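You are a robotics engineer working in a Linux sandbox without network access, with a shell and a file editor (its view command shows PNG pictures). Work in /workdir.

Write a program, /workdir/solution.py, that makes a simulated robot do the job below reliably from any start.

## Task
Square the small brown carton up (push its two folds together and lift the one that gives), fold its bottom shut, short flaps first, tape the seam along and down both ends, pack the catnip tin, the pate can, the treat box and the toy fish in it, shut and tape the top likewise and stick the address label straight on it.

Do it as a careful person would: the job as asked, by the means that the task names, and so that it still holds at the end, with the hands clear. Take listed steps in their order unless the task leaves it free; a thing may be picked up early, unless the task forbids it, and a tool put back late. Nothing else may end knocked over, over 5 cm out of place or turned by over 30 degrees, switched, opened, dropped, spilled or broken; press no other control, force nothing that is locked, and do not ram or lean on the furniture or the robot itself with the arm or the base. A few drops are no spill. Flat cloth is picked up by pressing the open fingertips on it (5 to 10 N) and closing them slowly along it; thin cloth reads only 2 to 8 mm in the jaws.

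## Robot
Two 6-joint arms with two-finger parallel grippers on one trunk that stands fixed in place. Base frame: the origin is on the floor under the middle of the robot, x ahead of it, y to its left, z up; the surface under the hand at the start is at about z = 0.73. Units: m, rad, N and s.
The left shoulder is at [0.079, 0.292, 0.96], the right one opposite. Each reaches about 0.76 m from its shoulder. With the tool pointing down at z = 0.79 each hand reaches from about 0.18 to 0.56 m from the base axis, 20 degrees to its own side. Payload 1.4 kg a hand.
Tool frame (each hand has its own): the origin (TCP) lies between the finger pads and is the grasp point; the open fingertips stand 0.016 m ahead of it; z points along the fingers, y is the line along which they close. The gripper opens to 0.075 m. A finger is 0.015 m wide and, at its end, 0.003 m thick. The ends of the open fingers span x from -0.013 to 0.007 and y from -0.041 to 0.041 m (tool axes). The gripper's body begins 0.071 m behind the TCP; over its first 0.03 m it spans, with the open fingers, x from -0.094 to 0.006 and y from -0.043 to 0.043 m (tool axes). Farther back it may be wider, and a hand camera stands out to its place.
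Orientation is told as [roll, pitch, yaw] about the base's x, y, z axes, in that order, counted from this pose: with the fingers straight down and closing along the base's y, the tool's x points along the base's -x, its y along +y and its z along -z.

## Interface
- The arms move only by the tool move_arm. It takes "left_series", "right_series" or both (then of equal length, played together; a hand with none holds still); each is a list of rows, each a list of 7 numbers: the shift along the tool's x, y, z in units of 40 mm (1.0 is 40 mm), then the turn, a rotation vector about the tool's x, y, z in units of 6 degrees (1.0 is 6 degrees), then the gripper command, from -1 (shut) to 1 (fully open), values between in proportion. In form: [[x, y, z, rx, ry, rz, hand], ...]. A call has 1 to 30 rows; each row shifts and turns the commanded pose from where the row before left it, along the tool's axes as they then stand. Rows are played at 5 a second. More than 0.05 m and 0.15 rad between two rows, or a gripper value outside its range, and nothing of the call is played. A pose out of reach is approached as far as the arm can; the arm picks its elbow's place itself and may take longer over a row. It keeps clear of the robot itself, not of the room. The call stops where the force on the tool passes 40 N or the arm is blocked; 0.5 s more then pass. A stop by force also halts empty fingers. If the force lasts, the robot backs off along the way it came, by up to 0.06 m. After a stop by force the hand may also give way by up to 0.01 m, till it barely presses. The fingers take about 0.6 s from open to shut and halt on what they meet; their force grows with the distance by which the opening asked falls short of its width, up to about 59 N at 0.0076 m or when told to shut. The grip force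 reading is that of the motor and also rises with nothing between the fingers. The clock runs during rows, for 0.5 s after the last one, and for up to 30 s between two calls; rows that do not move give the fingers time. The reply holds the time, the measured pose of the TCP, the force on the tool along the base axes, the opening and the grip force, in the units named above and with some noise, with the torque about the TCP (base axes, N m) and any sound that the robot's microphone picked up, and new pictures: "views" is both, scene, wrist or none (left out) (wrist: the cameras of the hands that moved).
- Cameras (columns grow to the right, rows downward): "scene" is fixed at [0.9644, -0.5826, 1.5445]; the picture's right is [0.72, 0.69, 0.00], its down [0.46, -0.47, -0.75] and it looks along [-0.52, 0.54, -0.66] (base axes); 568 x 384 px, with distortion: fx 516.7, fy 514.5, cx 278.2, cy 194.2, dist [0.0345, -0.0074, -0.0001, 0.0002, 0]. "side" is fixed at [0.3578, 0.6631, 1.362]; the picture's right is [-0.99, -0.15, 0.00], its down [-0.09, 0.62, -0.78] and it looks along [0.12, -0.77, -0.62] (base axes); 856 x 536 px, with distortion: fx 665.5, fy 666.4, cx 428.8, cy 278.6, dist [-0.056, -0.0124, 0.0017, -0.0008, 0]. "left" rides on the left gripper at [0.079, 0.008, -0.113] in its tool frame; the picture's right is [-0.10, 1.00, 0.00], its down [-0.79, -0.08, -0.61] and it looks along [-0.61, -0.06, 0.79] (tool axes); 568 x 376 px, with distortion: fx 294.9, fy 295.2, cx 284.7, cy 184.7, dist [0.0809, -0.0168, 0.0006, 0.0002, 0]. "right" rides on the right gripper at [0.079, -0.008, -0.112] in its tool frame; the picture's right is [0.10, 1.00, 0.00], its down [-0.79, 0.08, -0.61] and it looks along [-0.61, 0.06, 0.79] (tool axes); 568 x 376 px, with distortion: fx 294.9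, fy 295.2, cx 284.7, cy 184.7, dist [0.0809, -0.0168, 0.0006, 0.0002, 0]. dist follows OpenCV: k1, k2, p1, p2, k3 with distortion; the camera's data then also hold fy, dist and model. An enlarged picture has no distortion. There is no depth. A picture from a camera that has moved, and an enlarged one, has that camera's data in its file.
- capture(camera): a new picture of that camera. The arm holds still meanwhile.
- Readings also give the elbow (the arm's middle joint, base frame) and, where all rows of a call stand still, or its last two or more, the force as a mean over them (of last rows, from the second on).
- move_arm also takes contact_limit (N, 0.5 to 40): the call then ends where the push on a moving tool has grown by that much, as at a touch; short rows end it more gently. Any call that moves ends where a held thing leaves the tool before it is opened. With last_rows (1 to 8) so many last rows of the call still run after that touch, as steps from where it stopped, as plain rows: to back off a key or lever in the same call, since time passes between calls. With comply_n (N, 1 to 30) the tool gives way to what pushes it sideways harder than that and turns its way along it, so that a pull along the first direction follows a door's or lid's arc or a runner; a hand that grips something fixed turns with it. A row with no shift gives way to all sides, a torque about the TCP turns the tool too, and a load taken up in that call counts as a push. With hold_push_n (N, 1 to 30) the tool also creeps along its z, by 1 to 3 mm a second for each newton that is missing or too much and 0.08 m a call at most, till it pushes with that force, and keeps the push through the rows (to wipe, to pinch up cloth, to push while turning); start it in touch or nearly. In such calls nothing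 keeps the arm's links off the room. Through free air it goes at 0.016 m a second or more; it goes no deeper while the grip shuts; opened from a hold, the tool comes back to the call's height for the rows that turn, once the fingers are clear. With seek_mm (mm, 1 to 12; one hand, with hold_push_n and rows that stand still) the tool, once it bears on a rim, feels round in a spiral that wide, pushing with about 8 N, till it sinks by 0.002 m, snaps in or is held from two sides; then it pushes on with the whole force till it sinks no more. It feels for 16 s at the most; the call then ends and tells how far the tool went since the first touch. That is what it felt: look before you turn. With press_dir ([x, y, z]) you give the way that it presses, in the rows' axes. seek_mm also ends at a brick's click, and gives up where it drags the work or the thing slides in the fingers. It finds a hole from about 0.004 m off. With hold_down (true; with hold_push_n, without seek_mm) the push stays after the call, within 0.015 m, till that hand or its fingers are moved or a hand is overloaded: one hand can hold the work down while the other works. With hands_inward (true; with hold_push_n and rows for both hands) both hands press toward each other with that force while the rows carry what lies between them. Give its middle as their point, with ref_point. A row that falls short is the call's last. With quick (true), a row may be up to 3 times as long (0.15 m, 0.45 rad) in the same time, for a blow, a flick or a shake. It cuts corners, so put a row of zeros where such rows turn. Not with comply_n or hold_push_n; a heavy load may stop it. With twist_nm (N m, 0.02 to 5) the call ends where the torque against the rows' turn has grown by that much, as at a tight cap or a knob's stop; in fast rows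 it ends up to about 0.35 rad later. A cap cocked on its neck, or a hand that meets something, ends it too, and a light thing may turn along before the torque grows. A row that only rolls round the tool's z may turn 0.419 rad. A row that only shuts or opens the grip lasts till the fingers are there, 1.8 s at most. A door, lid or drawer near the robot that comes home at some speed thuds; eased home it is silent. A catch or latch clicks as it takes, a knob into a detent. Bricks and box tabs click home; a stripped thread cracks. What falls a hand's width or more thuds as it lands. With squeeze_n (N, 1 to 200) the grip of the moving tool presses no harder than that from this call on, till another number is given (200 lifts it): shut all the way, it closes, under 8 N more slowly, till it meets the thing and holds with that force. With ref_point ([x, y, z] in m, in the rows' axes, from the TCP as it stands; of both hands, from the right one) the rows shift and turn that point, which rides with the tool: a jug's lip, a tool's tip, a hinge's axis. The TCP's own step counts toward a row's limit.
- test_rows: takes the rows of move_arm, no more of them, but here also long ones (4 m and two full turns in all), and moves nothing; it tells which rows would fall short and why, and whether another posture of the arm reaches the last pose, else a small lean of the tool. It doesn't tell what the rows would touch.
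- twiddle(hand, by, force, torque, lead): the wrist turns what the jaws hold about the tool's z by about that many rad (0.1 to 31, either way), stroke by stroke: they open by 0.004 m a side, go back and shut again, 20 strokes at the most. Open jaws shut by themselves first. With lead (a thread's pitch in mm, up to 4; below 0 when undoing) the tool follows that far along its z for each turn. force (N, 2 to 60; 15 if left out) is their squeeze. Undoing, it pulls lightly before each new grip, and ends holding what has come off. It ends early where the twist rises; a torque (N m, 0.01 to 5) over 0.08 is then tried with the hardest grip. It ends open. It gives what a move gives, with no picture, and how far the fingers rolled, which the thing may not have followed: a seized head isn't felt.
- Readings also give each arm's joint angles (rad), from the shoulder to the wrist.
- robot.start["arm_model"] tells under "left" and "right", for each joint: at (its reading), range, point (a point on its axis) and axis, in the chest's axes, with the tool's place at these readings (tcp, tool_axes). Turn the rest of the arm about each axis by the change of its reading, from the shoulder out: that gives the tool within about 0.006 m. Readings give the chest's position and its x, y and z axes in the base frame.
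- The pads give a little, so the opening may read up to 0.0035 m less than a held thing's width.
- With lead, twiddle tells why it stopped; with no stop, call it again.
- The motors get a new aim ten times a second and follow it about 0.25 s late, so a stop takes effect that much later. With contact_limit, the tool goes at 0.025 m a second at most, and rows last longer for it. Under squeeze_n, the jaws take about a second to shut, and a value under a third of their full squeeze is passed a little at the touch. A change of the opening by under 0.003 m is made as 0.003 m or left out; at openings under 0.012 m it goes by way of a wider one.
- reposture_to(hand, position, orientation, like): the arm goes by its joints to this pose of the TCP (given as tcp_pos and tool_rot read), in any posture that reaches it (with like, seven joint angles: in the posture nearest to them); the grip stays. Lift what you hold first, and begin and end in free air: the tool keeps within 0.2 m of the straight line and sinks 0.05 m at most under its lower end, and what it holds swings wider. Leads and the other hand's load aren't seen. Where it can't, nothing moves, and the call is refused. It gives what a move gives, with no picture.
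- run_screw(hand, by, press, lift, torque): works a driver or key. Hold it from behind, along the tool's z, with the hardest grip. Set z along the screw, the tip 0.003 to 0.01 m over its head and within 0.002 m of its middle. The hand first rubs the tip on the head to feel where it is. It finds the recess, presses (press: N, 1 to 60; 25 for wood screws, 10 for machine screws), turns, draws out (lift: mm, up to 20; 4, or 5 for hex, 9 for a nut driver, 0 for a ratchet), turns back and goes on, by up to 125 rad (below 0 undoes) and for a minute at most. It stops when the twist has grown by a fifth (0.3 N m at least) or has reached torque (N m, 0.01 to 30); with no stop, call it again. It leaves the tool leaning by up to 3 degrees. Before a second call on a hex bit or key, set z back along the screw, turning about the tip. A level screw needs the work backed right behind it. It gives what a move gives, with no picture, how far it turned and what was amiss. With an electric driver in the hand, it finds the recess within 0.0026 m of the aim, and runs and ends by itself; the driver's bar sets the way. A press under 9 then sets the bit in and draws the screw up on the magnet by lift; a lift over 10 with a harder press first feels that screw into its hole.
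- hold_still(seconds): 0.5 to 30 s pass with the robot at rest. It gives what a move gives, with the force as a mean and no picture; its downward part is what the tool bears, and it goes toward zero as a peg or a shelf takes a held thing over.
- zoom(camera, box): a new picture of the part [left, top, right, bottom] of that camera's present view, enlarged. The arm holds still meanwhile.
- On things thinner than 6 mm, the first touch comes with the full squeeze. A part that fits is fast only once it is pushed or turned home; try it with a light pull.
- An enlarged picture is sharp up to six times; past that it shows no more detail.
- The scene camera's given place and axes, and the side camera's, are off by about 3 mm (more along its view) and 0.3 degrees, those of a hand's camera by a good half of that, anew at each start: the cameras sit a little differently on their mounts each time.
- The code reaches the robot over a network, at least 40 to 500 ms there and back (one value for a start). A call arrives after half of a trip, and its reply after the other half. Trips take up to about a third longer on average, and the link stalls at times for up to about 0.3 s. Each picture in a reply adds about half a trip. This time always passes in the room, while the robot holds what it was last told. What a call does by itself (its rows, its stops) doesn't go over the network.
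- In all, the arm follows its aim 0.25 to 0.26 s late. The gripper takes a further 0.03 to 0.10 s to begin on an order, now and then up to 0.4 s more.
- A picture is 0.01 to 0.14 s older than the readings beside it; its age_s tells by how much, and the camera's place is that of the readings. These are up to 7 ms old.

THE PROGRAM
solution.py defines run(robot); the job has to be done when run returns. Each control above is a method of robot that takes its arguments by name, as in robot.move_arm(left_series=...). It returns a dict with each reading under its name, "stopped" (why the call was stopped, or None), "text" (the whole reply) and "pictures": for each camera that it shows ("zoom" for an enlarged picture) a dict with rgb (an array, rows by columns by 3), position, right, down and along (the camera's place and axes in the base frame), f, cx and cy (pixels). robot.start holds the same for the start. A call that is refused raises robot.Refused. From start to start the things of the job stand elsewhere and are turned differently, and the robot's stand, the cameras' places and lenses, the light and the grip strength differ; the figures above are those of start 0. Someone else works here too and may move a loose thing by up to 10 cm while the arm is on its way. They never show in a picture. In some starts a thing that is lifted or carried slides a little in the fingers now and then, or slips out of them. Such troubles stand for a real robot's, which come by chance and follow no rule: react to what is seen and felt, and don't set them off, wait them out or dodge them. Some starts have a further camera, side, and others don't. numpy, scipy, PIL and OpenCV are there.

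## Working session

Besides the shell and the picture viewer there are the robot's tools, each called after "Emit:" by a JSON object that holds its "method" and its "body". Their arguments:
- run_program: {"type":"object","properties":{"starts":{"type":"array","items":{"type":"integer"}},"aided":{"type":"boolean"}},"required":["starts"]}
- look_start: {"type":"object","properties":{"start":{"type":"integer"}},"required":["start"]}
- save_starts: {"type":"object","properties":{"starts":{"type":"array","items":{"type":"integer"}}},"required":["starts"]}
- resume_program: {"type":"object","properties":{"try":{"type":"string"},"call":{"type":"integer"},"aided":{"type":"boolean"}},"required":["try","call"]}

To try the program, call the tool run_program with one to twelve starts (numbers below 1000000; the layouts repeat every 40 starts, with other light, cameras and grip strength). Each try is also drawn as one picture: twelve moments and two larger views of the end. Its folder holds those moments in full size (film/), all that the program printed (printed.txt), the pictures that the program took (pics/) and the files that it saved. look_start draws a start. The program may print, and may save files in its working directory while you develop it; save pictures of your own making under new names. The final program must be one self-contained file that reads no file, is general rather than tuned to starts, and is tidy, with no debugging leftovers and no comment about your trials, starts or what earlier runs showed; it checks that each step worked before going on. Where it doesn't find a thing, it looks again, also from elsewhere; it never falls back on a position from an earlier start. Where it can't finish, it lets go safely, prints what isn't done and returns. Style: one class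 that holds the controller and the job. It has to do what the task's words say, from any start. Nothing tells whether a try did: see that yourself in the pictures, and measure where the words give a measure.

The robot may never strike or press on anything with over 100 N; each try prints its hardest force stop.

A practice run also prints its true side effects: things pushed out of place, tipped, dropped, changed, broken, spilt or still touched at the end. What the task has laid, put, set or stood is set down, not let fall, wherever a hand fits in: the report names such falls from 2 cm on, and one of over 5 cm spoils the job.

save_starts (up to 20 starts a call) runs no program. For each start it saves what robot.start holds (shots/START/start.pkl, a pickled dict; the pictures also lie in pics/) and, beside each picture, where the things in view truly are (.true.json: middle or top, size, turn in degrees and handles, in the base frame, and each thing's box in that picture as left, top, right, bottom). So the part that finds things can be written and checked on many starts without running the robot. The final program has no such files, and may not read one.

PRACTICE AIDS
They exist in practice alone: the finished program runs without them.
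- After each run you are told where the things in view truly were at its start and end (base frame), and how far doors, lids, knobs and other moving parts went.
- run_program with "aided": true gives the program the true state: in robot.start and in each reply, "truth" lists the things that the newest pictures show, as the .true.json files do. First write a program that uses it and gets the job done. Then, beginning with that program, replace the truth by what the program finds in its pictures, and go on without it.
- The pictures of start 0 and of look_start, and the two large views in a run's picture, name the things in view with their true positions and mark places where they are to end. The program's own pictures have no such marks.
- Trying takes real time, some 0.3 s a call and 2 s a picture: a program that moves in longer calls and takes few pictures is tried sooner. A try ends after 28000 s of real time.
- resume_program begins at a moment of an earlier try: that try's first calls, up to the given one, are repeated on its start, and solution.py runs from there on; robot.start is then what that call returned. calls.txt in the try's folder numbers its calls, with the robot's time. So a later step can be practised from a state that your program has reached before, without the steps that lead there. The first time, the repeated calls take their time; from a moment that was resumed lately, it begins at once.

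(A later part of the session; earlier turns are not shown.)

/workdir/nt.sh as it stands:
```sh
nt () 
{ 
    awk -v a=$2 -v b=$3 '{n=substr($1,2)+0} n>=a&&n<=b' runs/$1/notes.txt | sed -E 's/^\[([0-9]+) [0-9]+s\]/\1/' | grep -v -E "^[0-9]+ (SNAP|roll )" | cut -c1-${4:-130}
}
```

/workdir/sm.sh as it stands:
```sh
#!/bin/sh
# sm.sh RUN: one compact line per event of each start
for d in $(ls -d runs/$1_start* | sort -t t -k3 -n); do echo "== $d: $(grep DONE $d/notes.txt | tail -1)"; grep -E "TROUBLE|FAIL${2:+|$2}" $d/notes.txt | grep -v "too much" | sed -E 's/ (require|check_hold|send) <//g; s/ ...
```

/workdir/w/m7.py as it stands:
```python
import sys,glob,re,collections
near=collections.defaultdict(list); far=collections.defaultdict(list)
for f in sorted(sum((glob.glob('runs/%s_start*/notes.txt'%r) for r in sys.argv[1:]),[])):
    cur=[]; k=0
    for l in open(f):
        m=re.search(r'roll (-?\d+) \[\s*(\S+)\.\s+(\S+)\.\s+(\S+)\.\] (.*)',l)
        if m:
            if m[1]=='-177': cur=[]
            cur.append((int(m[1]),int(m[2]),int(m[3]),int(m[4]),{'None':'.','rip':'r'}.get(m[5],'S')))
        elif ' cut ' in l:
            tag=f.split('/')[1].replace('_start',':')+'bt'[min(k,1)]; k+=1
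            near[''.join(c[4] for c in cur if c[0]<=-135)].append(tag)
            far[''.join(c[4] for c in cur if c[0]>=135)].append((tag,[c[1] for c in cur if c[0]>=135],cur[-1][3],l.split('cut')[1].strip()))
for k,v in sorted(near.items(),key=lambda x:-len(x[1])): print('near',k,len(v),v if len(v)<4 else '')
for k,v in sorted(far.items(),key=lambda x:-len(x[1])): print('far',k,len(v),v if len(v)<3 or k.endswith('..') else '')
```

Emit:
{"method": "run_program", "body": {"starts": [98,32,61,60,101]}}

```text
start 98: the program ran to its end; ended at 872 s after 338 calls; force stops 0; side effects: none; picture: runs/077_start98/film.png
truly, at the start (base frame, m): small brown carton middle [0.515, 0.071, 0.734], turned -121.0 degrees; catnip tin middle [0.269, -0.251, 0.75], turned -81.0 degrees; small brown carton inside top [0.477, 0.095, 0.81], turned -121.0 degrees; pate can middle [0.377, -0.385, 0.747], turned 113.0 degrees; treat box middle [0.419, -0.216, 0.748], turned -70.0 degrees; toy fish middle [0.597, -0.151, 0.743], turned 67.0 degrees; address label middle [0.518, -0.365, 0.807], turned -58.0 degrees; small brown carton back bottom flap middle [0.361, -0.01, 0.743], turned to 0.0 degrees (shut 90.0, open 0.0); small brown carton back wall middle [0.437, -0.057, 0.743], turned to 178.0 degrees (shut 90.0, open 0.0); small brown carton front bottom flap middle [0.439, 0.118, 0.734], turned to 0.0 degrees (shut 90.0, open 0.0); small brown carton right wall middle [0.421, -0.082, 0.736], turned to 2.0 degrees (shut 90.0, open 0.0); small brown carton left bottom flap middle [0.458, 0.141, 0.74], turned to 0.0 degrees (shut 90.0, open 0.0); small brown carton left wall middle [0.53, 0.097, 0.74], turned to 2.0 degrees (shut 90.0, open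 0.0); small brown carton back top flap middle [0.512, -0.103, 0.743], turned to 0.0 degrees (shut 90.0, open 0.0); small brown carton right top flap middle [0.493, -0.127, 0.736], turned to -0.0 degrees (shut 90.0, open 0.0); red tape gun middle [0.414, 0.295, 0.761], turned 6.0 degrees
truly, at the end (base frame, m): small brown carton middle [0.382, 0.119, 0.858], turned -156.0 degrees; catnip tin middle [0.345, -0.484, 0.748], turned -81.0 degrees; small brown carton inside top [0.413, 0.049, 0.903], turned -156.0 degrees; pate can middle [0.377, -0.385, 0.747], turned 113.0 degrees; treat box middle [0.434, -0.51, 0.746], turned -13.0 degrees; toy fish middle [0.314, -0.576, 0.741], turned 7.0 degrees; address label middle [0.518, -0.365, 0.807], turned -58.0 degrees; small brown carton front bottom flap middle [0.397, 0.084, 0.909], turned to 90.4 degrees (shut 90.0, open 0.0); small brown carton left bottom flap middle [0.473, 0.077, 0.903], turned to 93.3 degrees (shut 90.0, open 0.0); small brown carton right bottom flap middle [0.348, 0.019, 0.902], turned to 95.2 degrees (shut 90.0, open 0.0); small brown carton back bottom flap middle [0.424, 0.012, 0.909], turned to 90.4 degrees (shut 90.0, open 0.0)
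truly, parts that move: small brown carton back bottom flap turns from 90 (shut) to 0 (open) degrees: 0 at the start, -14 to 90.5 on the way, 90.4 at the end; small brown carton back wall turns from 90 (shut) to 0 (open) degrees: 178 at the start, 45 to 178 on the way, 92 at the end; small brown carton front bottom flap turns from 90 (shut) to 0 (open) degrees: 0 at the start, -3.7 to 90.4 on the way, 90.4 at the end; small brown carton right wall turns from 90 (shut) to 0 (open) degrees: 2 at the start, 2 to 91.6 on the way, 88 at the end; small brown carton left bottom flap turns from 90 (shut) to 0 (open) degrees: 0 at the start, 0 to 154.5 on the way, 93.3 at the end; small brown carton left wall turns from 90 (shut) to 0 (open) degrees: 2 at the start, 2 to 135 on the way, 88 at the end; small brown carton back top flap turns from 90 (shut) to 0 (open) degrees: 0 at the start, -4.6 to 6.3 on the way, -1.6 at the end; small brown carton right top flap turns from 90 (shut) to 0 (open) degrees: -0 at the start, -0.1 to -0 on the way, -0 at the end

start 32: the program ran to its end; ended at 851 s after 392 calls; force stops 0; side effects: none; picture: runs/077_start32/film.png
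truly, at the start (base frame, m): small brown carton middle [0.496, 0.141, 0.734], turned -123.0 degrees; catnip tin middle [0.337, -0.095, 0.75], turned -167.0 degrees; small brown carton inside top [0.459, 0.165, 0.81], turned -123.0 degrees; pate can middle [0.36, -0.29, 0.747], turned -133.0 degrees; treat box middle [0.392, -0.178, 0.748], turned -77.0 degrees; toy fish middle [0.451, -0.261, 0.743], turned -2.0 degrees; address label middle [0.539, -0.218, 0.807], turned -89.0 degrees; small brown carton front bottom flap middle [0.421, 0.189, 0.734], turned to 0.0 degrees (shut 90.0, open 0.0); small brown carton left bottom flap middle [0.441, 0.212, 0.74], turned to 0.0 degrees (shut 90.0, open 0.0); small brown carton back bottom flap middle [0.341, 0.062, 0.743], turned to 0.0 degrees (shut 90.0, open 0.0); small brown carton right bottom flap middle [0.328, 0.035, 0.736], turned to -0.0 degrees (shut 90.0, open 0.0); small brown carton left wall middle [0.512, 0.166, 0.74], turned to 2.0 degrees (shut 90.0, open 0.0); small brown carton back wall middle [0.415, 0.014, 0.743], turned to 178.0 degrees (shut 90.0, open 0.0); red tape gun middle [0.433, 0.341, 0.761], turned 1.0 degrees; small brown carton left top flap middle [0.584, 0.12, 0.74], turned to 0.0 degrees (shut 90.0, open 0.0); small brown carton front top flap middle [0.571, 0.093, 0.734], turned to 0.0 degrees (shut 90.0, open 0.0)
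truly, at the end (base frame, m): small brown carton middle [0.365, 0.123, 0.858], turned -155.0 degrees; catnip tin middle [0.345, -0.368, 0.748], turned -168.0 degrees; small brown carton inside top [0.398, 0.054, 0.903], turned -155.0 degrees; pate can middle [0.343, -0.457, 0.745], turned -133.0 degrees; treat box middle [0.436, -0.424, 0.746], turned 8.0 degrees; toy fish middle [0.35, -0.544, 0.741], turned -2.0 degrees; address label middle [0.539, -0.218, 0.807], turned -89.0 degrees; small brown carton front bottom flap middle [0.381, 0.089, 0.909], turned to 90.6 degrees (shut 90.0, open 0.0); small brown carton left bottom flap middle [0.46, 0.083, 0.902], turned to 94.3 degrees (shut 90.0, open 0.0); small brown carton right bottom flap middle [0.336, 0.025, 0.902], turned to 94.7 degrees (shut 90.0, open 0.0); small brown carton back bottom flap middle [0.415, 0.019, 0.909], turned to 90.6 degrees (shut 90.0, open 0.0)
truly, parts that move: small brown carton front bottom flap turns from 90 (shut) to 0 (open) degrees: 0 at the start, -1.9 to 90.6 on the way, 90.6 at the end; small brown carton left bottom flap turns from 90 (shut) to 0 (open) degrees: 0 at the start, 0 to 156.3 on the way, 94.3 at the end; small brown carton back bottom flap turns from 90 (shut) to 0 (open) degrees: 0 at the start, -18 to 90.6 on the way, 90.6 at the end; small brown carton right bottom flap turns from 90 (shut) to 0 (open) degrees: -0 at the start, -0 to 157.1 on the way, 94.7 at the end; small brown carton left wall turns from 90 (shut) to 0 (open) degrees: 2 at the start, 2 to 135 on the way, 90.1 at the end; small brown carton back wall turns from 90 (shut) to 0 (open) degrees: 178 at the start, 45 to 178 on the way, 89.9 at the end; small brown carton left top flap turns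 from 90 (shut) to 0 (open) degrees: 0 at the start, 0 to 2.4 on the way, 1.2 at the end; small brown carton front top flap turns from 90 (shut) to 0 (open) degrees: 0 at the start, -0.3 to 2.9 on the way, 1.5 at the end

start 61: the program ran to its end; ended at 1015 s after 478 calls; force stops 0; side effects: none; picture: runs/077_start61/film.png
truly, at the start (base frame, m): catnip tin middle [0.395, -0.145, 0.75], turned -90.0 degrees; small brown carton inside top [0.618, 0.156, 0.81], turned 159.0 degrees; pate can middle [0.41, -0.026, 0.747], turned 109.0 degrees; treat box middle [0.536, -0.122, 0.748], turned -157.0 degrees; toy fish middle [0.497, -0.235, 0.743], turned -5.0 degrees; address label middle [0.64, -0.19, 0.807], turned -90.0 degrees; small brown carton right top flap middle [0.403, 0.1, 0.736], turned to -0.0 degrees (shut 90.0, open 0.0); small brown carton right wall middle [0.434, 0.18, 0.736], turned to 2.0 degrees (shut 90.0, open 0.0); small brown carton back top flap middle [0.43, 0.086, 0.743], turned to 0.0 degrees (shut 90.0, open 0.0); small brown carton back wall middle [0.462, 0.169, 0.743], turned to 178.0 degrees (shut 90.0, open 0.0); small brown carton right bottom flap middle [0.465, 0.259, 0.736], turned to -0.0 degrees (shut 90.0, open 0.0); small brown carton back bottom flap middle [0.494, 0.251, 0.743], turned to 0.0 degrees (shut 90.0, open 0.0); small brown carton front top flap middle [0.57, 0.032, 0.734], turned to 0.0 degrees (shut 90.0, open 0.0); red tape gun middle [0.539, 0.394, 0.761], turned 2.0 degrees; small brown carton left top flap middle [0.599, 0.024, 0.74], turned to 0.0 degrees (shut 90.0, open 0.0); small brown carton left wall middle [0.63, 0.104, 0.74], turned to 2.0 degrees (shut 90.0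, open 0.0)
truly, at the end (base frame, m): small brown carton middle [0.35, 0.111, 0.858], turned -150.0 degrees; catnip tin middle [0.384, -0.454, 0.748], turned -89.0 degrees; small brown carton inside top [0.389, 0.045, 0.903], turned -150.0 degrees; pate can middle [0.384, -0.364, 0.745], turned 109.0 degrees; treat box middle [0.477, -0.426, 0.746], turned 175.0 degrees; toy fish middle [0.416, -0.544, 0.741], turned 23.0 degrees; address label middle [0.64, -0.19, 0.807], turned -90.0 degrees; small brown carton front bottom flap middle [0.37, 0.078, 0.909], turned to 90.5 degrees (shut 90.0, open 0.0); small brown carton left bottom flap middle [0.448, 0.08, 0.903], turned to 93.7 degrees (shut 90.0, open 0.0); small brown carton back bottom flap middle [0.408, 0.011, 0.909], turned to 90.5 degrees (shut 90.0, open 0.0); small brown carton right bottom flap middle [0.329, 0.01, 0.903], turned to 94.1 degrees (shut 90.0, open 0.0)
truly, parts that move: small brown carton right top flap turns from 90 (shut) to 0 (open) degrees: -0 at the start, -0.1 to -0 on the way, 0 at the end; small brown carton right wall turns from 90 (shut) to 0 (open) degrees: 2 at the start, 2 to 135 on the way, 89.4 at the end; small brown carton back top flap turns from 90 (shut) to 0 (open) degrees: 0 at the start, -3.4 to 5.1 on the way, -1.2 at the end; small brown carton back wall turns from 90 (shut) to 0 (open) degrees: 178 at the start, 45 to 178 on the way, 90.6 at the end; small brown carton right bottom flap turns from 90 (shut) to 0 (open) degrees: -0 at the start, -0.1 to 156.5 on the way, 94.1 at the end; small brown carton back bottom flap turns from 90 (shut) to 0 (open) degrees: 0 at the start, -16.9 to 90.5 on the way, 90.5 at the end; small brown carton front top flap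 turns from 90 (shut) to 0 (open) degrees: 0 at the start, -6.7 to 2.3 on the way, 1.6 at the end; small brown carton left top flap turns from 90 (shut) to 0 (open) degrees: 0 at the start, 0 to 0.9 on the way, 0.9 at the end

start 60: the program ran to its end; ended at 1167 s after 486 calls; force stops 0; side effects: none; picture: runs/077_start60/film.png
truly, at the start (base frame, m): small brown carton middle [0.301, 0.184, 0.734], turned -80.0 degrees; catnip tin middle [0.26, -0.151, 0.75], turned -131.0 degrees; small brown carton inside top [0.257, 0.176, 0.81], turned -80.0 degrees; pate can middle [0.261, -0.269, 0.747], turned 75.0 degrees; treat box middle [0.569, -0.07, 0.748], turned 145.0 degrees; toy fish middle [0.351, -0.153, 0.743], turned -139.0 degrees; address label middle [0.513, -0.205, 0.807], turned -112.0 degrees; small brown carton left wall middle [0.296, 0.213, 0.74], turned to 2.0 degrees (shut 90.0, open 0.0); small brown carton left top flap middle [0.38, 0.228, 0.74], turned to 0.0 degrees (shut 90.0, open 0.0); small brown carton front top flap middle [0.389, 0.199, 0.734], turned to 0.0 degrees (shut 90.0, open 0.0); small brown carton left bottom flap middle [0.212, 0.199, 0.74], turned to 0.0 degrees (shut 90.0, open 0.0); small brown carton front bottom flap middle [0.214, 0.168, 0.734], turned to 0.0 degrees (shut 90.0, open 0.0); small brown carton back wall middle [0.327, 0.036, 0.743], turned to 178.0 degrees (shut 90.0, open 0.0); small brown carton back top flap middle [0.415, 0.052, 0.743], turned to 0.0 degrees (shut 90.0, open 0.0); red tape gun middle [0.41, 0.392, 0.761], turned -2.0 degrees; small brown carton right wall middle [0.333, 0.006, 0.736], turned to 2.0 degrees (shut 90.0, open 0.0)
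truly, at the end (base frame, m): small brown carton middle [0.329, 0.078, 0.858], turned -146.0 degrees; catnip tin middle [0.351, -0.367, 0.748], turned -131.0 degrees; small brown carton inside top [0.372, 0.014, 0.903], turned -146.0 degrees; pate can middle [0.35, -0.455, 0.745], turned 75.0 degrees; treat box middle [0.354, -0.543, 0.746], turned 88.0 degrees; toy fish middle [0.445, -0.423, 0.741], turned -83.0 degrees; address label middle [0.513, -0.205, 0.807], turned -112.0 degrees; small brown carton front bottom flap middle [0.35, 0.046, 0.909], turned to 90.4 degrees (shut 90.0, open 0.0); small brown carton left bottom flap middle [0.429, 0.052, 0.903], turned to 93.1 degrees (shut 90.0, open 0.0); small brown carton back bottom flap middle [0.393, -0.018, 0.909], turned to 90.5 degrees (shut 90.0, open 0.0); small brown carton right bottom flap middle [0.314, -0.024, 0.903], turned to 92.9 degrees (shut 90.0, open 0.0)
truly, parts that move: small brown carton left wall turns from 90 (shut) to 0 (open) degrees: 2 at the start, 2 to 135 on the way, 89.8 at the end; small brown carton left top flap turns from 90 (shut) to 0 (open) degrees: 0 at the start, 0 to 2.1 on the way, 1.1 at the end; small brown carton front top flap turns from 90 (shut) to 0 (open) degrees: 0 at the start, -5 to 2.1 on the way, 1 at the end; small brown carton left bottom flap turns from 90 (shut) to 0 (open) degrees: 0 at the start, 0 to 154.1 on the way, 93.1 at the end; small brown carton front bottom flap turns from 90 (shut) to 0 (open) degrees: 0 at the start, -2.7 to 90.5 on the way, 90.4 at the end; small brown carton back wall turns from 90 (shut) to 0 (open) degrees: 178 at the start, 45 to 178 on the way, 90.2 at the end; small brown carton back top flap turns from 90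 (shut) to 0 (open) degrees: 0 at the start, -2.9 to 4.9 on the way, 0.3 at the end; small brown carton right wall turns from 90 (shut) to 0 (open) degrees: 2 at the start, 2 to 135 on the way, 89.8 at the end

start 101: the program ran to its end; ended at 1941 s after 762 calls; force stops 0; side effects: craft tape gun on the floor; picture: runs/077_start101/film.png
truly, at the start (base frame, m): small brown carton middle [0.602, 0.115, 0.734], turned 159.0 degrees; catnip tin middle [0.395, -0.145, 0.75], turned -90.0 degrees; small brown carton inside top [0.618, 0.156, 0.81], turned 159.0 degrees; pate can middle [0.41, -0.026, 0.747], turned 109.0 degrees; treat box middle [0.536, -0.122, 0.748], turned -157.0 degrees; toy fish middle [0.497, -0.235, 0.743], turned -5.0 degrees; address label middle [0.64, -0.19, 0.807], turned -90.0 degrees; small brown carton right top flap middle [0.403, 0.1, 0.736], turned to -0.0 degrees (shut 90.0, open 0.0); small brown carton back top flap middle [0.43, 0.086, 0.743], turned to 0.0 degrees (shut 90.0, open 0.0); small brown carton right wall middle [0.434, 0.18, 0.736], turned to 2.0 degrees (shut 90.0, open 0.0); small brown carton back wall middle [0.462, 0.169, 0.743], turned to 178.0 degrees (shut 90.0, open 0.0); small brown carton right bottom flap middle [0.465, 0.259, 0.736], turned to -0.0 degrees (shut 90.0, open 0.0); small brown carton back bottom flap middle [0.494, 0.251, 0.743], turned to 0.0 degrees (shut 90.0, open 0.0); small brown carton front top flap middle [0.57, 0.032, 0.734], turned to 0.0 degrees (shut 90.0, open 0.0); small brown carton left top flap middle [0.599, 0.024, 0.74], turned to 0.0 degrees (shut 90.0, open 0.0); small brown carton left wall middle [0.63, 0.104, 0.74], turned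 to 2.0 degrees (shut 90.0, open 0.0)
truly, at the end (base frame, m): small brown carton middle [0.349, 0.104, 0.858], turned -141.0 degrees; catnip tin middle [0.382, -0.459, 0.748], turned -90.0 degrees; small brown carton inside top [0.396, 0.044, 0.903], turned -141.0 degrees; pate can middle [0.385, -0.368, 0.745], turned 109.0 degrees; treat box middle [0.469, -0.433, 0.746], turned 175.0 degrees; toy fish middle [0.417, -0.545, 0.741], turned 23.0 degrees; address label middle [0.64, -0.19, 0.807], turned -90.0 degrees; label feeder middle [0.666, -0.19, 0.769], turned -90.0 degrees
truly, parts that move: small brown carton right top flap turns from 90 (shut) to 0 (open) degrees: -0 at the start, -0.1 to -0 on the way, -0.1 at the end; small brown carton back top flap turns from 90 (shut) to 0 (open) degrees: 0 at the start, -3.4 to 5.8 on the way, 1.6 at the end; small brown carton right wall turns from 90 (shut) to 0 (open) degrees: 2 at the start, 2 to 135 on the way, 87.6 at the end; small brown carton back wall turns from 90 (shut) to 0 (open) degrees: 178 at the start, 45 to 178 on the way, 92.4 at the end; small brown carton right bottom flap turns from 90 (shut) to 0 (open) degrees: -0 at the start, -0.1 to 156.7 on the way, 94.4 at the end; small brown carton back bottom flap turns from 90 (shut) to 0 (open) degrees: 0 at the start, -18.3 to 90.4 on the way, 53.3 at the end; small brown carton front top flap turns from 90 (shut) to 0 (open) degrees: 0 at the start, -4.5 to 3 on the way, -0.6 at the end; small brown carton left top flap turns from 90 (shut) to 0 (open) degrees: 0 at the start, 0 to 0.4 on the way, 0.4 at the end
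```

```bash
cd /workdir; sh sm.sh 077; python3 w/m7.py 077; python3 w/m10.py 077
```

```text
== runs/077_start32: [389 851s] DONE tape_end real 1232 cpu 102
131 a fold has slipped off the fingertips check < push_folds < g
== runs/077_start60: [483 1165s] DONE tape_end real 1647 cpu 129
320 the carton is not where it was tape_seam
392 the tape does not stick roll < tape_seam
== runs/077_start61: [475 1014s] DONE tape_end real 1498 cpu 107
387 the tape does not stick roll < tape_seam
== runs/077_start98: [335 869s] DONE tape_end real 1280 cpu 92
== runs/077_start101: [315 723s] DONE fold_long_flaps real 1008 cpu 85
354 the carton is not where it was tape_seam
370 the flap is not between the fingers pinch < shift_carton < g < carry
378 the flap is not between the fingers pinch < shift_carton < g < carry
388 the flap is not between the fingers pinch < shift_carton < g < carry
434 a move did not finish: out of reach, approached as far as the arm can: row 5 (row 5: the arm would meet the other arm; short by 0.018 m and 0.0 rad) move < tape_seam
457 the tape gun is not where it was pick_up < take_gun < raise_gun < tape_seam
484 the tape gun is not where it was pick_up < take_gun < carry
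500 the tape gun is not in the hand pick_up < take_gun < carry
510 the tape gun is not where it was pick_up < take_gun < carry
519 the tape gun is not where it was pick_up < take_gun < carry
529 the tape gun is not where it was pick_up < take_gun < carry
545 the tape gun is not in the hand pick_up < take_gun < carry
564 the tape gun is not in the hand achieve < lay_gun < raise_gun < tape_seam
578 the tape gun is not where it was pick_up < take_gun < carry
590 the tape gun is not where it was pick_up < take_gun < carry
598 the tape gun is not where it was pick_up < take_gun < carry
606 the tape gun is not where it was pick_up < take_gun < carry
617 the tape gun is not where it was pick_up < take_gun < carry
625 the tape gun is not where it was pick_up < take_gun < carry
626 the tape gun is not where it was achieve < lay_gun < raise_gun < tape_seam
640 the tape gun is not where it was pick_up < take_gun < carry
648 the tape gun is not where it was pick_up < take_gun < carry
659 the tape gun is not where it was pick_up < take_gun < carry
675 the tape gun is not in the hand pick_up < take_gun < carry
702 the tape gun is not where it was pick_up < take_gun < carry
725 the tape gun is nowhere to be seen find < attempt < find < see < attempt < see < pick_up < take_gun < carry
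726 the tape gun is nowhere to be seen achieve < lay_gun < raise_gun < tape_seam
756 the tape gun is nowhere to be seen find < attempt < find < see < attempt < see < pick_up < take_gun < carry
near .r.r. 1 ['077:32b']
near .rr.. 1 ['077:60b']
near r.r.. 1 ['077:61b']
near rr..r 1 ['077:98b']
far .r..r 2 [('077:32b', [119, 120, 118, 118, 118], -48, '0.67 snap'), ('077:61b', [120, 121, 120, 121, 120], -48, '0.67 snap')]
far .rr.. 1 [('077:60b', [121, 117, 116, 117, 117], -46, '0.67 snap')]
far .rr.r 1 [('077:98b', [121, 122, 121, 121, 121], -45, '0.67 snap')]
b 1.0 .r..r 077:61 [2, 3] [0, -0.06, 1.3, 0.95] [121, 120]
b 1.0 .rr.r 077:98 [2, 5] [0, -0.06, 1.3, 0.95] [122, 121]
b 3.0 .r..r 077:32 [-7, 5] [0, -0.06, 1.3, 0.95] [120, 118]
b 4.0 .rr.. 077:60 [-5, 10] [0, -0.06, 1.3, 0.95] [117, 117]
b (array([1., 3., 4.]), array([2, 1, 1]))
t (array([], dtype=float64), array([], dtype=int64))
(array(['[0, -0.06, 1.3, 0.95]'], dtype='<U21'), array([4]))
```

```bash
cd /workdir; cat src/80_tape*; grep "roll\|TROUBLE\|TEXT\|see grip\|see tape gun" runs/077_start101/notes.txt | cut -c1-260
```

```text
    # ------------------------------------------------------------ taping

    def take_gun(self, grasp):
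        self.opening[LEFT] = 0.05
        self.pick_up(LEFT, GUN, grasp)

    def lay_gun(self, T):
        """See to it that the gun lies at T. If no one grip takes it there, it is gripped anew at its resting place."""
        def is_there():
            distance, angle = apart(self.things[GUN] @ pose(ROLL), T @ pose(ROLL))
            return distance < 0.015 and angle < 0.12

        def rate(least, place, grip):
            poses = [*hovering(self.things[GUN] @ gun_grasp(*grip)), *hovering(place @ gun_grasp(*grip))]
            return self.ease(LEFT, poses, self.boxes(GUN), least=least)

        def carry():
            self.opening[LEFT] = 0.05
            for place in (T, self.gun_rest):
                ease, (grip,) = self.best(lambda least, grip: rate(least, place, grip), GUN_GRIPS, enough=0.4)
                self.note("pick", "gun", round(ease, 2), grip)  #dev
                if ease >= 0:
                    self.take_gun(gun_grasp(*grip))
                    self.put_down(LEFT, place)
                    return self.see(GUN, LEFT)
            raise RuntimeError("the tape gun is out of reach")

        self.achieve(is_there, carry, park=False)

    def turn_gun(self):
        """Lay the gun across the mat's left edge, where the hand can grip it either way round."""
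        self.opening[LEFT] = 0.05

        def rest(ahead, yaw):
            return level(self.front + ahead, self.side - 0.065, MAT + GUN_HEIGHT, yaw) @ pose(-ROLL)

        def plan(*place):
            return [T for flipped in (False, True) for T in hovering(rest(*place) @ gun_grasp(flipped))]

        places = (0.08, 0.11, 0.14, 0.17), np.arange(-1.9, -0.6, 0.1)
        self.gun_rest = rest(*self.pick(LEFT, plan, *places, but=(GUN,), enough=0.7))
        self.lay_gun(self.gun_rest)

    def taping_plan(self, K, least=-np.inf):
        """How easily the carton at K is taped, and where the right hand holds it: first on the seam, then beside it."""
        seam, grasp, boxes = K @ SEAM, gun_grasp(True), self.boxes(CARTON, GUN, *SIZE)
        poses = [seam @ gun_at(run)[0] @ grasp for run in (-TAPE_RUN, -CORNER, HANDOVER, 0.03, CORNER, TAPE_RUN)]
        with self.as_if_holding(LEFT, GUN, grasp):
            ease = self.ease(LEFT, poses, boxes, least=least)
            if ease <= least:
                return ease, []
            arms = [self.balls(LEFT, self.posture(LEFT, T)) for T in poses]
        on_seam = FULL_OPENING, arms[:3], ((0.055, 0.04), (0,), (0.8, 0.96, 1.1, 1.22), (0.8, 0.95))
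        beside_it = 0.04, arms[2:], ((0, 0.03, -0.03), (-0.06,), (1.3, 1.57, 1.05), (0.8, 0.95, 0.6))
        holds = []
        for opening, passing, choices in (on_seam, beside_it):
            self.opening[RIGHT] = opening
            rating, picks = self.best(
                lambda floor, *p: self.ease(RIGHT, hovering(seam @ press_pose(*p), 0.02), boxes, passing, floor),
                *choices, enough=0.8)
            ease, holds = min(ease, rating), holds + [picks]
        return ease, holds

    def taping_ease(self, K, least):
        return self.taping_plan(K, least)[0]

    def shut_long_flaps(self, seam, hold):
        """Press one long flap down with one fingertip, and roll the hand about that till the other is shut too."""
        pivot, (*_, bearing, tilt) = vec(0, -FULL_OPENING / 2, 0), hold
        x, y, _ = apply(level(*hold[:2], 0, bearing), pivot)
        radius, ajar = WIDTH / 2 + y + 0.004, min(1.0, *self.flaps[0, LONG::2])

        def at(angle, roll, up, swivel):
            on_flap = press_pose(x, radius * np.sin(angle) - WIDTH / 2, bearing - swivel * roll, tilt)
            return seam @ shifted(on_flap, (radius * np.cos(angle) + up) * Z) @ level(0, 0, 0, roll) @ pose(-pivot)

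        def plan(swivel):
            stages = (ajar, 1.05), ((ajar + SQUARE) / 2, 1.05), *((SQUARE, roll) for roll in (1.05, 0.6, 0.25, 0))
            return [at(ajar, 1.05, 0.04, swivel), *(at(*stage, 0.004, swivel) for stage in stages)]

        def press(force, share, *poses):
            self.push[RIGHT] = -force * Z, share * pivot + TIP * Z
            self.move(0.06, right=list(poses))
            self.err("shut", RIGHT); self.snap("shut", seam[:3, 3], .35, ("scene",)) if force in (5, 14) else 0  #dev

        self.opening[RIGHT] = FULL_OPENING
        above, *way = plan(*self.pick(RIGHT, plan, (0.4, 0.6, 0.8), but=(CARTON, *SIZE), enough=0.3))
        self.reach(RIGHT, above, 0.003)
        self.move(0.08, right=way[0])
        press(2, 1, way[1])
        press(5, 1, *way[2:4])
        press(8, 0.4, way[4])
        press(11, 0.1, way[5])
        press(14, 0, shifted(way[5], -0.004 * Z))
        for _ in range(3):
            if abs(self.here(RIGHT)[2, 1]) > 0.015:
                press(14, 0, self.aim(RIGHT) @ level(0, 0, 0, -1.5 * self.here(RIGHT)[2, 1]))
        require(norm(self.lag(RIGHT)) < 0.018 and abs(self.here(RIGHT)[2, 1]) < 0.04, "the long flaps do not close")

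    def raise_gun(self, T):
        """Bring the gun to T in the grip for taping. If it slides in the jaws on the way, it is gripped anew."""
        grasp = gun_grasp(True)
        for allowed in (0.0045, 0.0045, 0.007):
            if apart(self.things[GUN], self.gun_rest)[0] > 0.03:
                self.lay_gun(self.gun_rest)
            self.take_gun(grasp)
            self.reach(LEFT, T @ grasp)
            if self.gun_slide() < allowed:
                return grasp
            self.put_down(LEFT, self.gun_rest)
            self.see(GUN, LEFT)
        raise RuntimeError("the tape gun keeps sliding in the hand")

    def roller_place(self, seam):
        return apply(inverse(seam) @ self.here(LEFT) @ inverse(self.carried[LEFT][1]), ROLLER)

    def roll(self, seam, *runs):
        """Roll the gun over these stations, lightly round a corner. Gives the last where tape was heard to unwind."""
        grasp, ripped = self.carried[LEFT][1], []
        roller = apply(inverse(grasp), ROLLER)
        for run in runs:
            (T, normal), place = gun_at(run), self.roller_place(seam)
            past = vec(min(run, run_at(place) + 0.02), run) - np.sign(run) * CORNER
            press = np.interp(past, ROUND_CORNER, ROLLER_PRESS).min()
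            drive = np.interp(past[0], ROUND_CORNER, ROLLER_DRIVE)
            self.push[LEFT] = seam[:3, :3] @ (drive * np.cross(Y, normal) - press * normal), roller
            aside = apply(inverse(seam) @ self.aim(LEFT), roller)[1] - place[1] / 2
            proud = (place - apply(T, ROLLER)) @ normal * (press > 5)
            self.move(0.04, left=seam @ shifted(T, np.clip(aside * Y + proud * normal, -0.02, 0.02)) @ grasp)
            ripped += [run] * self.hears("rip")
            self.note("roll", round(run * 1000), (1000 * self.roller_place(seam)).round(), self.reply.get("heard")); ripped += [run] * MOCK  #dev
            require(abs(run) > 0.163 or not self.hears("snap"), "the tape has torn")
            require(-0.045 < run_at(self.roller_place(seam)) - run < 0.09, "the roller has left its way")
        self.check_hold(LEFT)
        require(ripped, "the tape does not stick")
        require(run_at(self.roller_place(seam)) > runs[-1] - 0.018, "the roller is stuck")
        return ripped[-1]

    def tape_seam(self):
        """Hold the long flaps down and run the gun up the near end, along the seam and down the far end."""
        self.taped = False
        self.see_carton()
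        if self.flaps[0, LONG::2].min() > 1.2:
            self.flaps[0, LONG::2], self.carton_seen = 1.3, False
            self.see_carton()
        if self.flaps[0, LONG::2].max() < 1.2:
            self.fold_long_flaps()
            self.bring_carton(self.taping_ease, *TAPING_PLACE)
        seam = self.carton_frame(X) @ SEAM
        grasp = self.raise_gun(seam @ shifted(gun_at(-CORNER)[0], vec(-0.035, 0.09, 0.07)))
        self.see_carton()
        require(apart(seam, self.things[CARTON] @ SEAM)[0] < 0.02, "the carton is not where it was")
        seam = self.things[CARTON] @ SEAM
        ease, (first, second) = self.taping_plan(self.things[CARTON])
        self.note("pick", "tape", round(ease, 2), first, second)  #dev

        def hold(picks, up=0.0):
            return shifted(seam @ press_pose(*picks), up * Z)

        def gun(run, off, up=0.0, tilt=None):
            T, normal = gun_at(run, tilt)
            return seam @ shifted(T, off * normal + up * Z) @ grasp

        self.shut_long_flaps(seam, first)
        self.move(left=[gun(-TAPE_RUN, 0.02, 0.09), gun(-TAPE_RUN, 0.012)])
        self.settle(LEFT, point=apply(inverse(grasp), ROLLER), within=0.003, tries=3)
        self.push[LEFT] = 2.5 * seam[:3, 0], apply(inverse(grasp), ROLLER)
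        self.move(0.02, left=gun(-TAPE_RUN, 0))
        near, far = ROUND_CORNER - CORNER, ROUND_CORNER + CORNER
        self.roll(seam, -TAPE_RUN, -0.168, -0.158, *near[:2])
        shoved = max(0, self.roller_place(seam)[0] + CORNER - 0.001)
        seam = seam @ pose(shoved * X)
        self.roll(seam, *near[2:], -0.064, HANDOVER)

        del self.push[RIGHT]
        self.opening[RIGHT] = 0.04
        self.move(0.08, right=[hold(first, 0.03), hold(second, 0.03)])
        self.push[RIGHT] = -16 * Z, TIP * Z
        self.move(0.04, right=hold(second))
        self.flaps[0, LONG::2], self.flaps[0, SHORT::2] = SQUARE, CREASED
        self.remember(CARTON, self.things[CARTON])
        self.roll(seam, -0.03, -0.005, 0.02, 0.04, 0.06, 0.075, far[0])
        if self.roll(seam, *far[1:], 0.168, TAPE_RUN) < far[-1]:  # the carton has turned about the hand that holds it
            seam = seam @ level(*second[:2], 0, 0.1) @ pose(-vec(*second[:2], 0))
            self.roll(seam, far[-1], *far[-2:], 0.168, TAPE_RUN)

        self.push[LEFT] = -2 * seam[:3, 0], apply(inverse(grasp), ROLLER)
        for tilt in (0.67, 0.59, 0.51, 0.43, 0.35):
            self.move(0.04, left=gun(TAPE_RUN, 0, tilt=tilt))
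            if self.hears("snap"):
                break
        self.note("cut", tilt, self.reply.get("heard"))  #dev
        del self.push[LEFT]
        self.move(0.06, left=[gun(TAPE_RUN, 0.02, 0, tilt), gun(TAPE_RUN, 0.02, 0.09, tilt)])
        self.push.clear()
        self.move(right=hold(second, 0.03))
        self.taped = True

    def tape_end(self):
        self.taped = False
        self.achieve(lambda: self.taped and self.see_tape(), self.tape_seam, tries=8)
[42 84s] see tape gun 0.77 [0.442 0.37 ] 1 
[196 438s] TEXT stopped in row 5 (left hand): the held thing left the tool; the commanded pose is now the measured one
[236 533s] TEXT stopped in row 2 (right hand): the held thing left the tool; the commanded pose is now the measured one
[238 535s] TEXT stopped in row 2 (right hand): the held thing left the tool; the commanded pose is now the measured one
[250 574s] see tape gun 0.61 [0.441 0.369] 2 
[263 597s] see tape gun 0.65 [0.349 0.512] -75 
[317 729s] see tape gun 0.7 [0.35  0.514] -75 
[329 753s] see grip 0.27 13
[339 772s] see tape gun 0.68 [0.351 0.517] -74 
[343 776s] see tape gun 0.72 [0.351 0.517] -74 
[353 799s] see grip 0.52 0
[354 801s] TROUBLE the carton is not where it was require < tape_seam < achieve
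[370 841s] TROUBLE the flap is not between the fingers require < pinch < shift_carton < g < carry < achieve
[378 863s] TROUBLE the flap is not between the fingers require < pinch < shift_carton < g < carry < achieve
[388 888s] TROUBLE the flap is not between the fingers require < pinch < shift_carton < g < carry < achieve
[406 938s] see tape gun 0.7 [0.351 0.519] -73 
[416 958s] see grip 0.39 1
[430 984s] TEXT left hand out of reach, approached as far as the arm can: row 6 (row 6: the arm would meet the other arm; short by 0.006 m and 0.0 rad)
[433 989s] TEXT left hand out of reach, approached as far as the arm can: row 5 (row 5: the arm would meet the other arm; short by 0.018 m and 0.0 rad)
[434 990s] TROUBLE a move did not finish: out of reach, approached as far as the arm can: row 5 (row 5: the arm would meet the other arm; short by 0.018 m and 0.0 rad) require < send < send < send < send < move < tape_seam < achieve
[455 1037s] see tape gun 0.27 [0.333 0.526] -64 
[457 1044s] see tape gun 0.69 [0.518 0.382] 150 
[457 1044s] TROUBLE the tape gun is not where it was require < pick_up < take_gun < raise_gun < tape_seam < achieve
[467 1070s] see tape gun 0.27 [0.52  0.381] 150 
[469 1077s] see tape gun 0.38 [0.471 0.53 ] -137 
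[472 1089s] see tape gun 0.4 [0.306 0.52 ] -59 
[474 1098s] see tape gun 0.27 [ 0.311 -0.042] 53 
[476 1109s] see tape gun 0.15 [ 0.33  -0.477] -64 
[478 1120s] see tape gun 0.11 [ 0.32 -0.48] -80 
[480 1130s] see tape gun 0.26 [0.323 0.314] 45 
[482 1139s] see tape gun 0.51 [0.47 0.53] -137 
[484 1154s] TROUBLE the tape gun is not where it was require < pick_up < take_gun < carry < achieve
[490 1164s] see tape gun 0.52 [0.472 0.528] -139 
[500 1182s] TROUBLE the tape gun is not in the hand check_hold < pick_up < take_gun < carry < achieve
[503 1188s] see tape gun 0.48 [0.511 0.472] -170 
[508 1197s] see tape gun 0.32 [0.515 0.466] -172 
[510 1204s] see tape gun 0.59 [0.447 0.303] 103 
[510 1204s] TROUBLE the tape gun is not where it was require < pick_up < take_gun < carry < achieve
[516 1212s] see tape gun 0.46 [0.439 0.297] 99 
[519 1222s] see tape gun 0.65 [0.279 0.351] 20 
[519 1222s] TROUBLE the tape gun is not where it was require < pick_up < take_gun < carry < achieve
[525 1232s] see tape gun 0.36 [0.28  0.347] 22 
[527 1239s] see tape gun 0.35 [0.367 0.292] 67 
[529 1244s] see tape gun 0.58 [0.486 0.512] -148 
[529 1244s] TROUBLE the tape gun is not where it was require < pick_up < take_gun < carry < achieve
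[535 1255s] see tape gun 0.56 [0.474 0.514] -146 
[545 1271s] TROUBLE the tape gun is not in the hand check_hold < pick_up < take_gun < carry < achieve
[548 1278s] see tape gun 0.26 [0.35  0.493] 41 
[550 1283s] see tape gun 0.32 [0.287 0.508] -54 
[552 1292s] see tape gun 0.24 [ 0.515 -0.29 ] -180 
[554 1303s] see tape gun 0.17 [ 0.504 -0.29 ] 0 
[556 1312s] see tape gun 0.1 [ 0.378 -0.557] 22 
[559 1331s] see tape gun 0.3 [0.315 0.309] 47 
[561 1340s] see tape gun 0.39 [0.297 0.519] -61 
[564 1360s] see tape gun 0.52 [0.294 0.517] -59 
[564 1360s] TROUBLE the tape gun is not in the hand require < achieve < lay_gun < raise_gun < tape_seam < achieve
[576 1396s] see tape gun 0.23 [0.297 0.497] -65 
[578 1401s] see tape gun 0.69 [0.472 0.402] 138 
[578 1401s] TROUBLE the tape gun is not where it was require < pick_up < take_gun < carry < achieve
[585 1415s] see tape gun 0.12 [0.482 0.396] 145 
[588 1425s] see tape gun 0.36 [0.486 0.502] -177 
[590 1433s] see tape gun 0.58 [0.325 0.342] 62 
[590 1433s] TROUBLE the tape gun is not where it was require < pick_up < take_gun < carry < achieve
[596 1443s] see tape gun 0.42 [0.321 0.342] 61 
[598 1449s] see tape gun 0.78 [0.475 0.409] 142 
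[598 1449s] TROUBLE the tape gun is not where it was require < pick_up < take_gun < carry < achieve
[604 1458s] see tape gun 0.18 [0.479 0.415] 144 
[606 1463s] see tape gun 0.51 [0.465 0.545] -156 
[606 1463s] TROUBLE the tape gun is not where it was require < pick_up < take_gun < carry < achieve
[612 1474s] see tape gun 0.43 [0.462 0.55 ] -153 
[614 1480s] see tape gun 0.41 [0.488 0.494] 179 
[617 1490s] see tape gun 0.69 [0.324 0.343] 62 
[617 1490s] TROUBLE the tape gun is not where it was require < pick_up < take_gun < carry < achieve
[623 1500s] see tape gun 0.4 [0.339 0.338] 69 
[625 1506s] see tape gun 0.76 [0.468 0.397] 135 
[625 1506s] TROUBLE the tape gun is not where it was require < pick_up < take_gun < carry < achieve
[626 1506s] TROUBLE the tape gun is not where it was require < achieve < lay_gun < raise_gun < tape_seam < achieve
[635 1530s] see tape gun 0.24 [0.479 0.412] 143 
[638 1540s] see tape gun 0.42 [0.48  0.521] -168 
[640 1549s] see tape gun 0.6 [0.328 0.342] 64 
[640 1549s] TROUBLE the tape gun is not where it was require < pick_up < take_gun < carry < achieve
[646 1558s] see tape gun 0.41 [0.326 0.34 ] 64 
[648 1565s] see tape gun 0.78 [0.459 0.383] 128 
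[648 1565s] TROUBLE the tape gun is not where it was require < pick_up < take_gun < carry < achieve
[654 1576s] see tape gun 0.24 [0.467 0.391] 133 
[657 1587s] see tape gun 0.39 [0.479 0.522] -168 
[659 1595s] see tape gun 0.57 [0.318 0.345] 59 
[659 1595s] TROUBLE the tape gun is not where it was require < pick_up < take_gun < carry < achieve
[665 1605s] see tape gun 0.46 [0.326 0.341] 63 
[675 1622s] TROUBLE the tape gun is not in the hand check_hold < pick_up < take_gun < carry < achieve
[678 1628s] see tape gun 0.58 [0.492 0.479] 171 
[683 1636s] see tape gun 0.38 [0.492 0.477] 170 
[685 1644s] see tape gun 0.17 [0.35  0.344] 73 
[688 1655s] see tape gun 0.32 [0.248 0.536] -41 
[690 1664s] see tape gun 0.24 [ 0.519 -0.29 ] -180 
[692 1675s] see tape gun 0.18 [ 0.524 -0.29 ] 0 
[694 1684s] see tape gun 0.23 [ 0.323 -0.429] -90 
[696 1695s] see tape gun 0.16 [0.758 0.198] -79 
[698 1704s] see tape gun 0.33 [0.273 0.568] -58 
[700 1714s] see tape gun 0.49 [0.25 0.54] -43 
[702 1727s] TROUBLE the tape gun is not where it was require < pick_up < take_gun < carry < achieve
[708 1736s] see tape gun 0.32 [0.243 0.552] -46 
[709 1744s] TEXT heard: thud
[711 1746s] see tape gun 0.18 [0.31  0.418] -88 
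[713 1753s] see tape gun 0.15 [0.424 0.477] -174 
[715 1760s] see tape gun 0.25 [ 0.511 -0.29 ] -180 
[717 1771s] see tape gun 0.27 [ 0.413 -0.324] 180 
[719 1782s] see tape gun 0.16 [ 0.463 -0.501] 80 
[721 1795s] see tape gun 0.17 [ 0.575 -0.203] -91 
[723 1804s] see tape gun 0.15 [0.444 0.477] -175 
[725 1817s] see tape gun 0.12 [0.321 0.317] 88 
[725 1817s] TROUBLE the tape gun is nowhere to be seen find < attempt < find < see < attempt < see < pick_up < take_gun < carry < achieve
[726 1817s] TROUBLE the tape gun is nowhere to be seen require < achieve < lay_gun < raise_gun < tape_seam < achieve
[739 1856s] see tape gun 0.08 [0.255 0.542] -29 
[742 1866s] see tape gun 0.2 [0.312 0.449] -91 
[744 1874s] see tape gun 0.2 [0.396 0.278] 108 
[746 1881s] see tape gun 0.18 [ 0.507 -0.291] -180 
[748 1892s] see tape gun 0.21 [ 0.308 -0.481] 47 
[750 1902s] see tape gun 0.2 [ 0.337 -0.495] 61 
[752 1916s] see tape gun 0.2 [0.331 0.278] 79 
[754 1925s] see tape gun 0.19 [0.347 0.278] 87 
[756 1938s] see tape gun 0.15 [0.321 0.305] 87 
[756 1938s] TROUBLE the tape gun is nowhere to be seen find < attempt < find < see < attempt < see < pick_up < take_gun < carry < achieve
```

```bash
cd /workdir; . ./nt.sh; nt 077_start101 295 460 | cut -c1-220; ls runs/077_start101 | head -50
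```

```text
306 fold 4 6 8 10 13 26 46 61 84 85
314 see carton 0.71 [0.406 0.04  0.859] yaw 23 up 1 shear 90 [53. 96. 49. 93.]
315 DONE fold_long_flaps real 1008 cpu 85
315 pick place 0.83 False [0.4  0.04] 0.4 now 0.83
317 see tape gun 0.7 [0.35  0.514] -75 
325 travel left room -0.0062
329 see grip 0.27 13
329 travel left room -0.0062
339 see tape gun 0.68 [0.351 0.517] -74 
343 see tape gun 0.72 [0.351 0.517] -74 
350 travel left room -0.0062
353 see grip 0.52 0
354 see carton 0.7 [0.447 0.061 0.859] yaw 6 up 1 shear 90 [55. 96. 47. 87.]
354 TROUBLE the carton is not where it was require < tape_seam < achieve
355 travel left room -0.0089
366 see carton 0.73 [0.447 0.061 0.859] yaw 6 up 1 shear 90 [54. 96. 47. 87.]
366 pick place 0.83 False [0.4  0.04] 0.4 now -4.47
366 pick shift 1 [1, 0, 'left', 4, -1]
370 TROUBLE the flap is not between the fingers require < pinch < shift_carton < g < carry < achieve
375 see carton 0.72 [0.456 0.018 0.859] yaw 5 up 1 shear 90 [54. 96. 48. 87.]
375 pick shift 1 [1, 0, 'left', 4, -1]
378 TROUBLE the flap is not between the fingers require < pinch < shift_carton < g < carry < achieve
383 see carton 0.73 [ 0.464 -0.032  0.859] yaw 6 up 1 shear 90 [55. 96. 48. 87.]
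383 pick shift 1 [1, 0, 'left', 4, -1]
388 TROUBLE the flap is not between the fingers require < pinch < shift_carton < g < carry < achieve
393 see carton 0.73 [ 0.477 -0.092  0.859] yaw 7 up 1 shear 90 [54. 96. 48. 87.]
393 pick shift 1 [1, 0, 'left', 4, -1]
404 see carton 0.73 [0.385 0.042 0.859] yaw 38 up 1 shear 90 [55. 96. 48. 91.]
406 see tape gun 0.7 [0.351 0.519] -73 
416 see grip 0.39 1
417 pick tape 0.54 [0.04, 0, 1.22, 0.95] [0, -0.06, 1.3, 0.95]
417 pick right 1 [0.4]
423 shut right tip [0.435 0.093 0.968] err mm [-0.9 -5.8  2.9] deg [-0.6 -0.  -0.6] F [4.3, 1.3, 1.3] open 0.0747
424 shut right tip [0.413 0.089 0.934] err mm [-4.5 -2.2  2.1] deg [-0.3  1.9 -0.5] F [-5.0, -3.4, 4.8] open 0.0745
426 shut right tip [0.413 0.082 0.924] err mm [-0.4  3.2  1.5] deg [ 0.3  0.2 -0.4] F [-3.0, -0.3, 6.7] open 0.0747
427 shut right tip [0.416 0.071 0.916] err mm [1.5 1.  1. ] deg [-0.2 -0.2 -0.4] F [-2.8, -0.7, 11.1] open 0.0747
428 shut right tip [0.413 0.074 0.916] err mm [-0.6  3.9  5.3] deg [1.  0.1 0.2] F [0.5, 0.6, 18.2] open 0.0747
430 TEXT left hand out of reach, approached as far as the arm can: row 6 (row 6: the arm would meet the other arm; short by 0.006 
433 TEXT left hand out of reach, approached as far as the arm can: row 5 (row 5: the arm would meet the other arm; short by 0.018 
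434 TROUBLE a move did not finish: out of reach, approached as far as the arm can: row 5 (row 5: the arm would meet the other arm;
450 see carton 0.74 [0.388 0.038 0.859] yaw 38 up 1 shear 90 [54. 96. 55. 91.]
450 pick place 0.83 False [0.4  0.04] 0.4 now 0.52
455 see tape gun 0.27 [0.333 0.526] -64 
457 see tape gun 0.69 [0.518 0.382] 150 
457 TROUBLE the tape gun is not where it was require < pick_up < take_gun < raise_gun < tape_seam < achieve
calls.txt
ck_1.pkl
ck_2.pkl
ck_3.pkl
ck_4.pkl
ck_5.pkl
ck_6.pkl
ck_7.pkl
data.pkl
film
film.png
log.pkl
notes.txt
pics
printed.txt
s0200_pinch_side.jpg
s0202_mid_side.jpg
s0204_up_side.jpg
s0224_fold2_side.jpg
s0241_crease_side.jpg
s0294_fold1_side.jpg
s0308_fold2_side.jpg
s0355_trouble_side.jpg
s0371_trouble_side.jpg
s0379_trouble_side.jpg
s0389_trouble_side.jpg
s0425_shut_side.jpg
s0429_shut_side.jpg
s0435_trouble_side.jpg
s0458_trouble_side.jpg
s0485_trouble_side.jpg
s0501_trouble_side.jpg
s0511_trouble_side.jpg
s0520_trouble_side.jpg
s0530_trouble_side.jpg
s0546_trouble_side.jpg
s0565_trouble_side.jpg
s0579_trouble_side.jpg
s0591_trouble_side.jpg
s0599_trouble_side.jpg
s0607_trouble_side.jpg
s0618_trouble_side.jpg
s0626_trouble_side.jpg
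s0627_trouble_side.jpg
s0641_trouble_side.jpg
s0649_trouble_side.jpg
s0660_trouble_side.jpg
s0676_trouble_side.jpg
s0703_trouble_side.jpg
s0726_trouble_side.jpg
```

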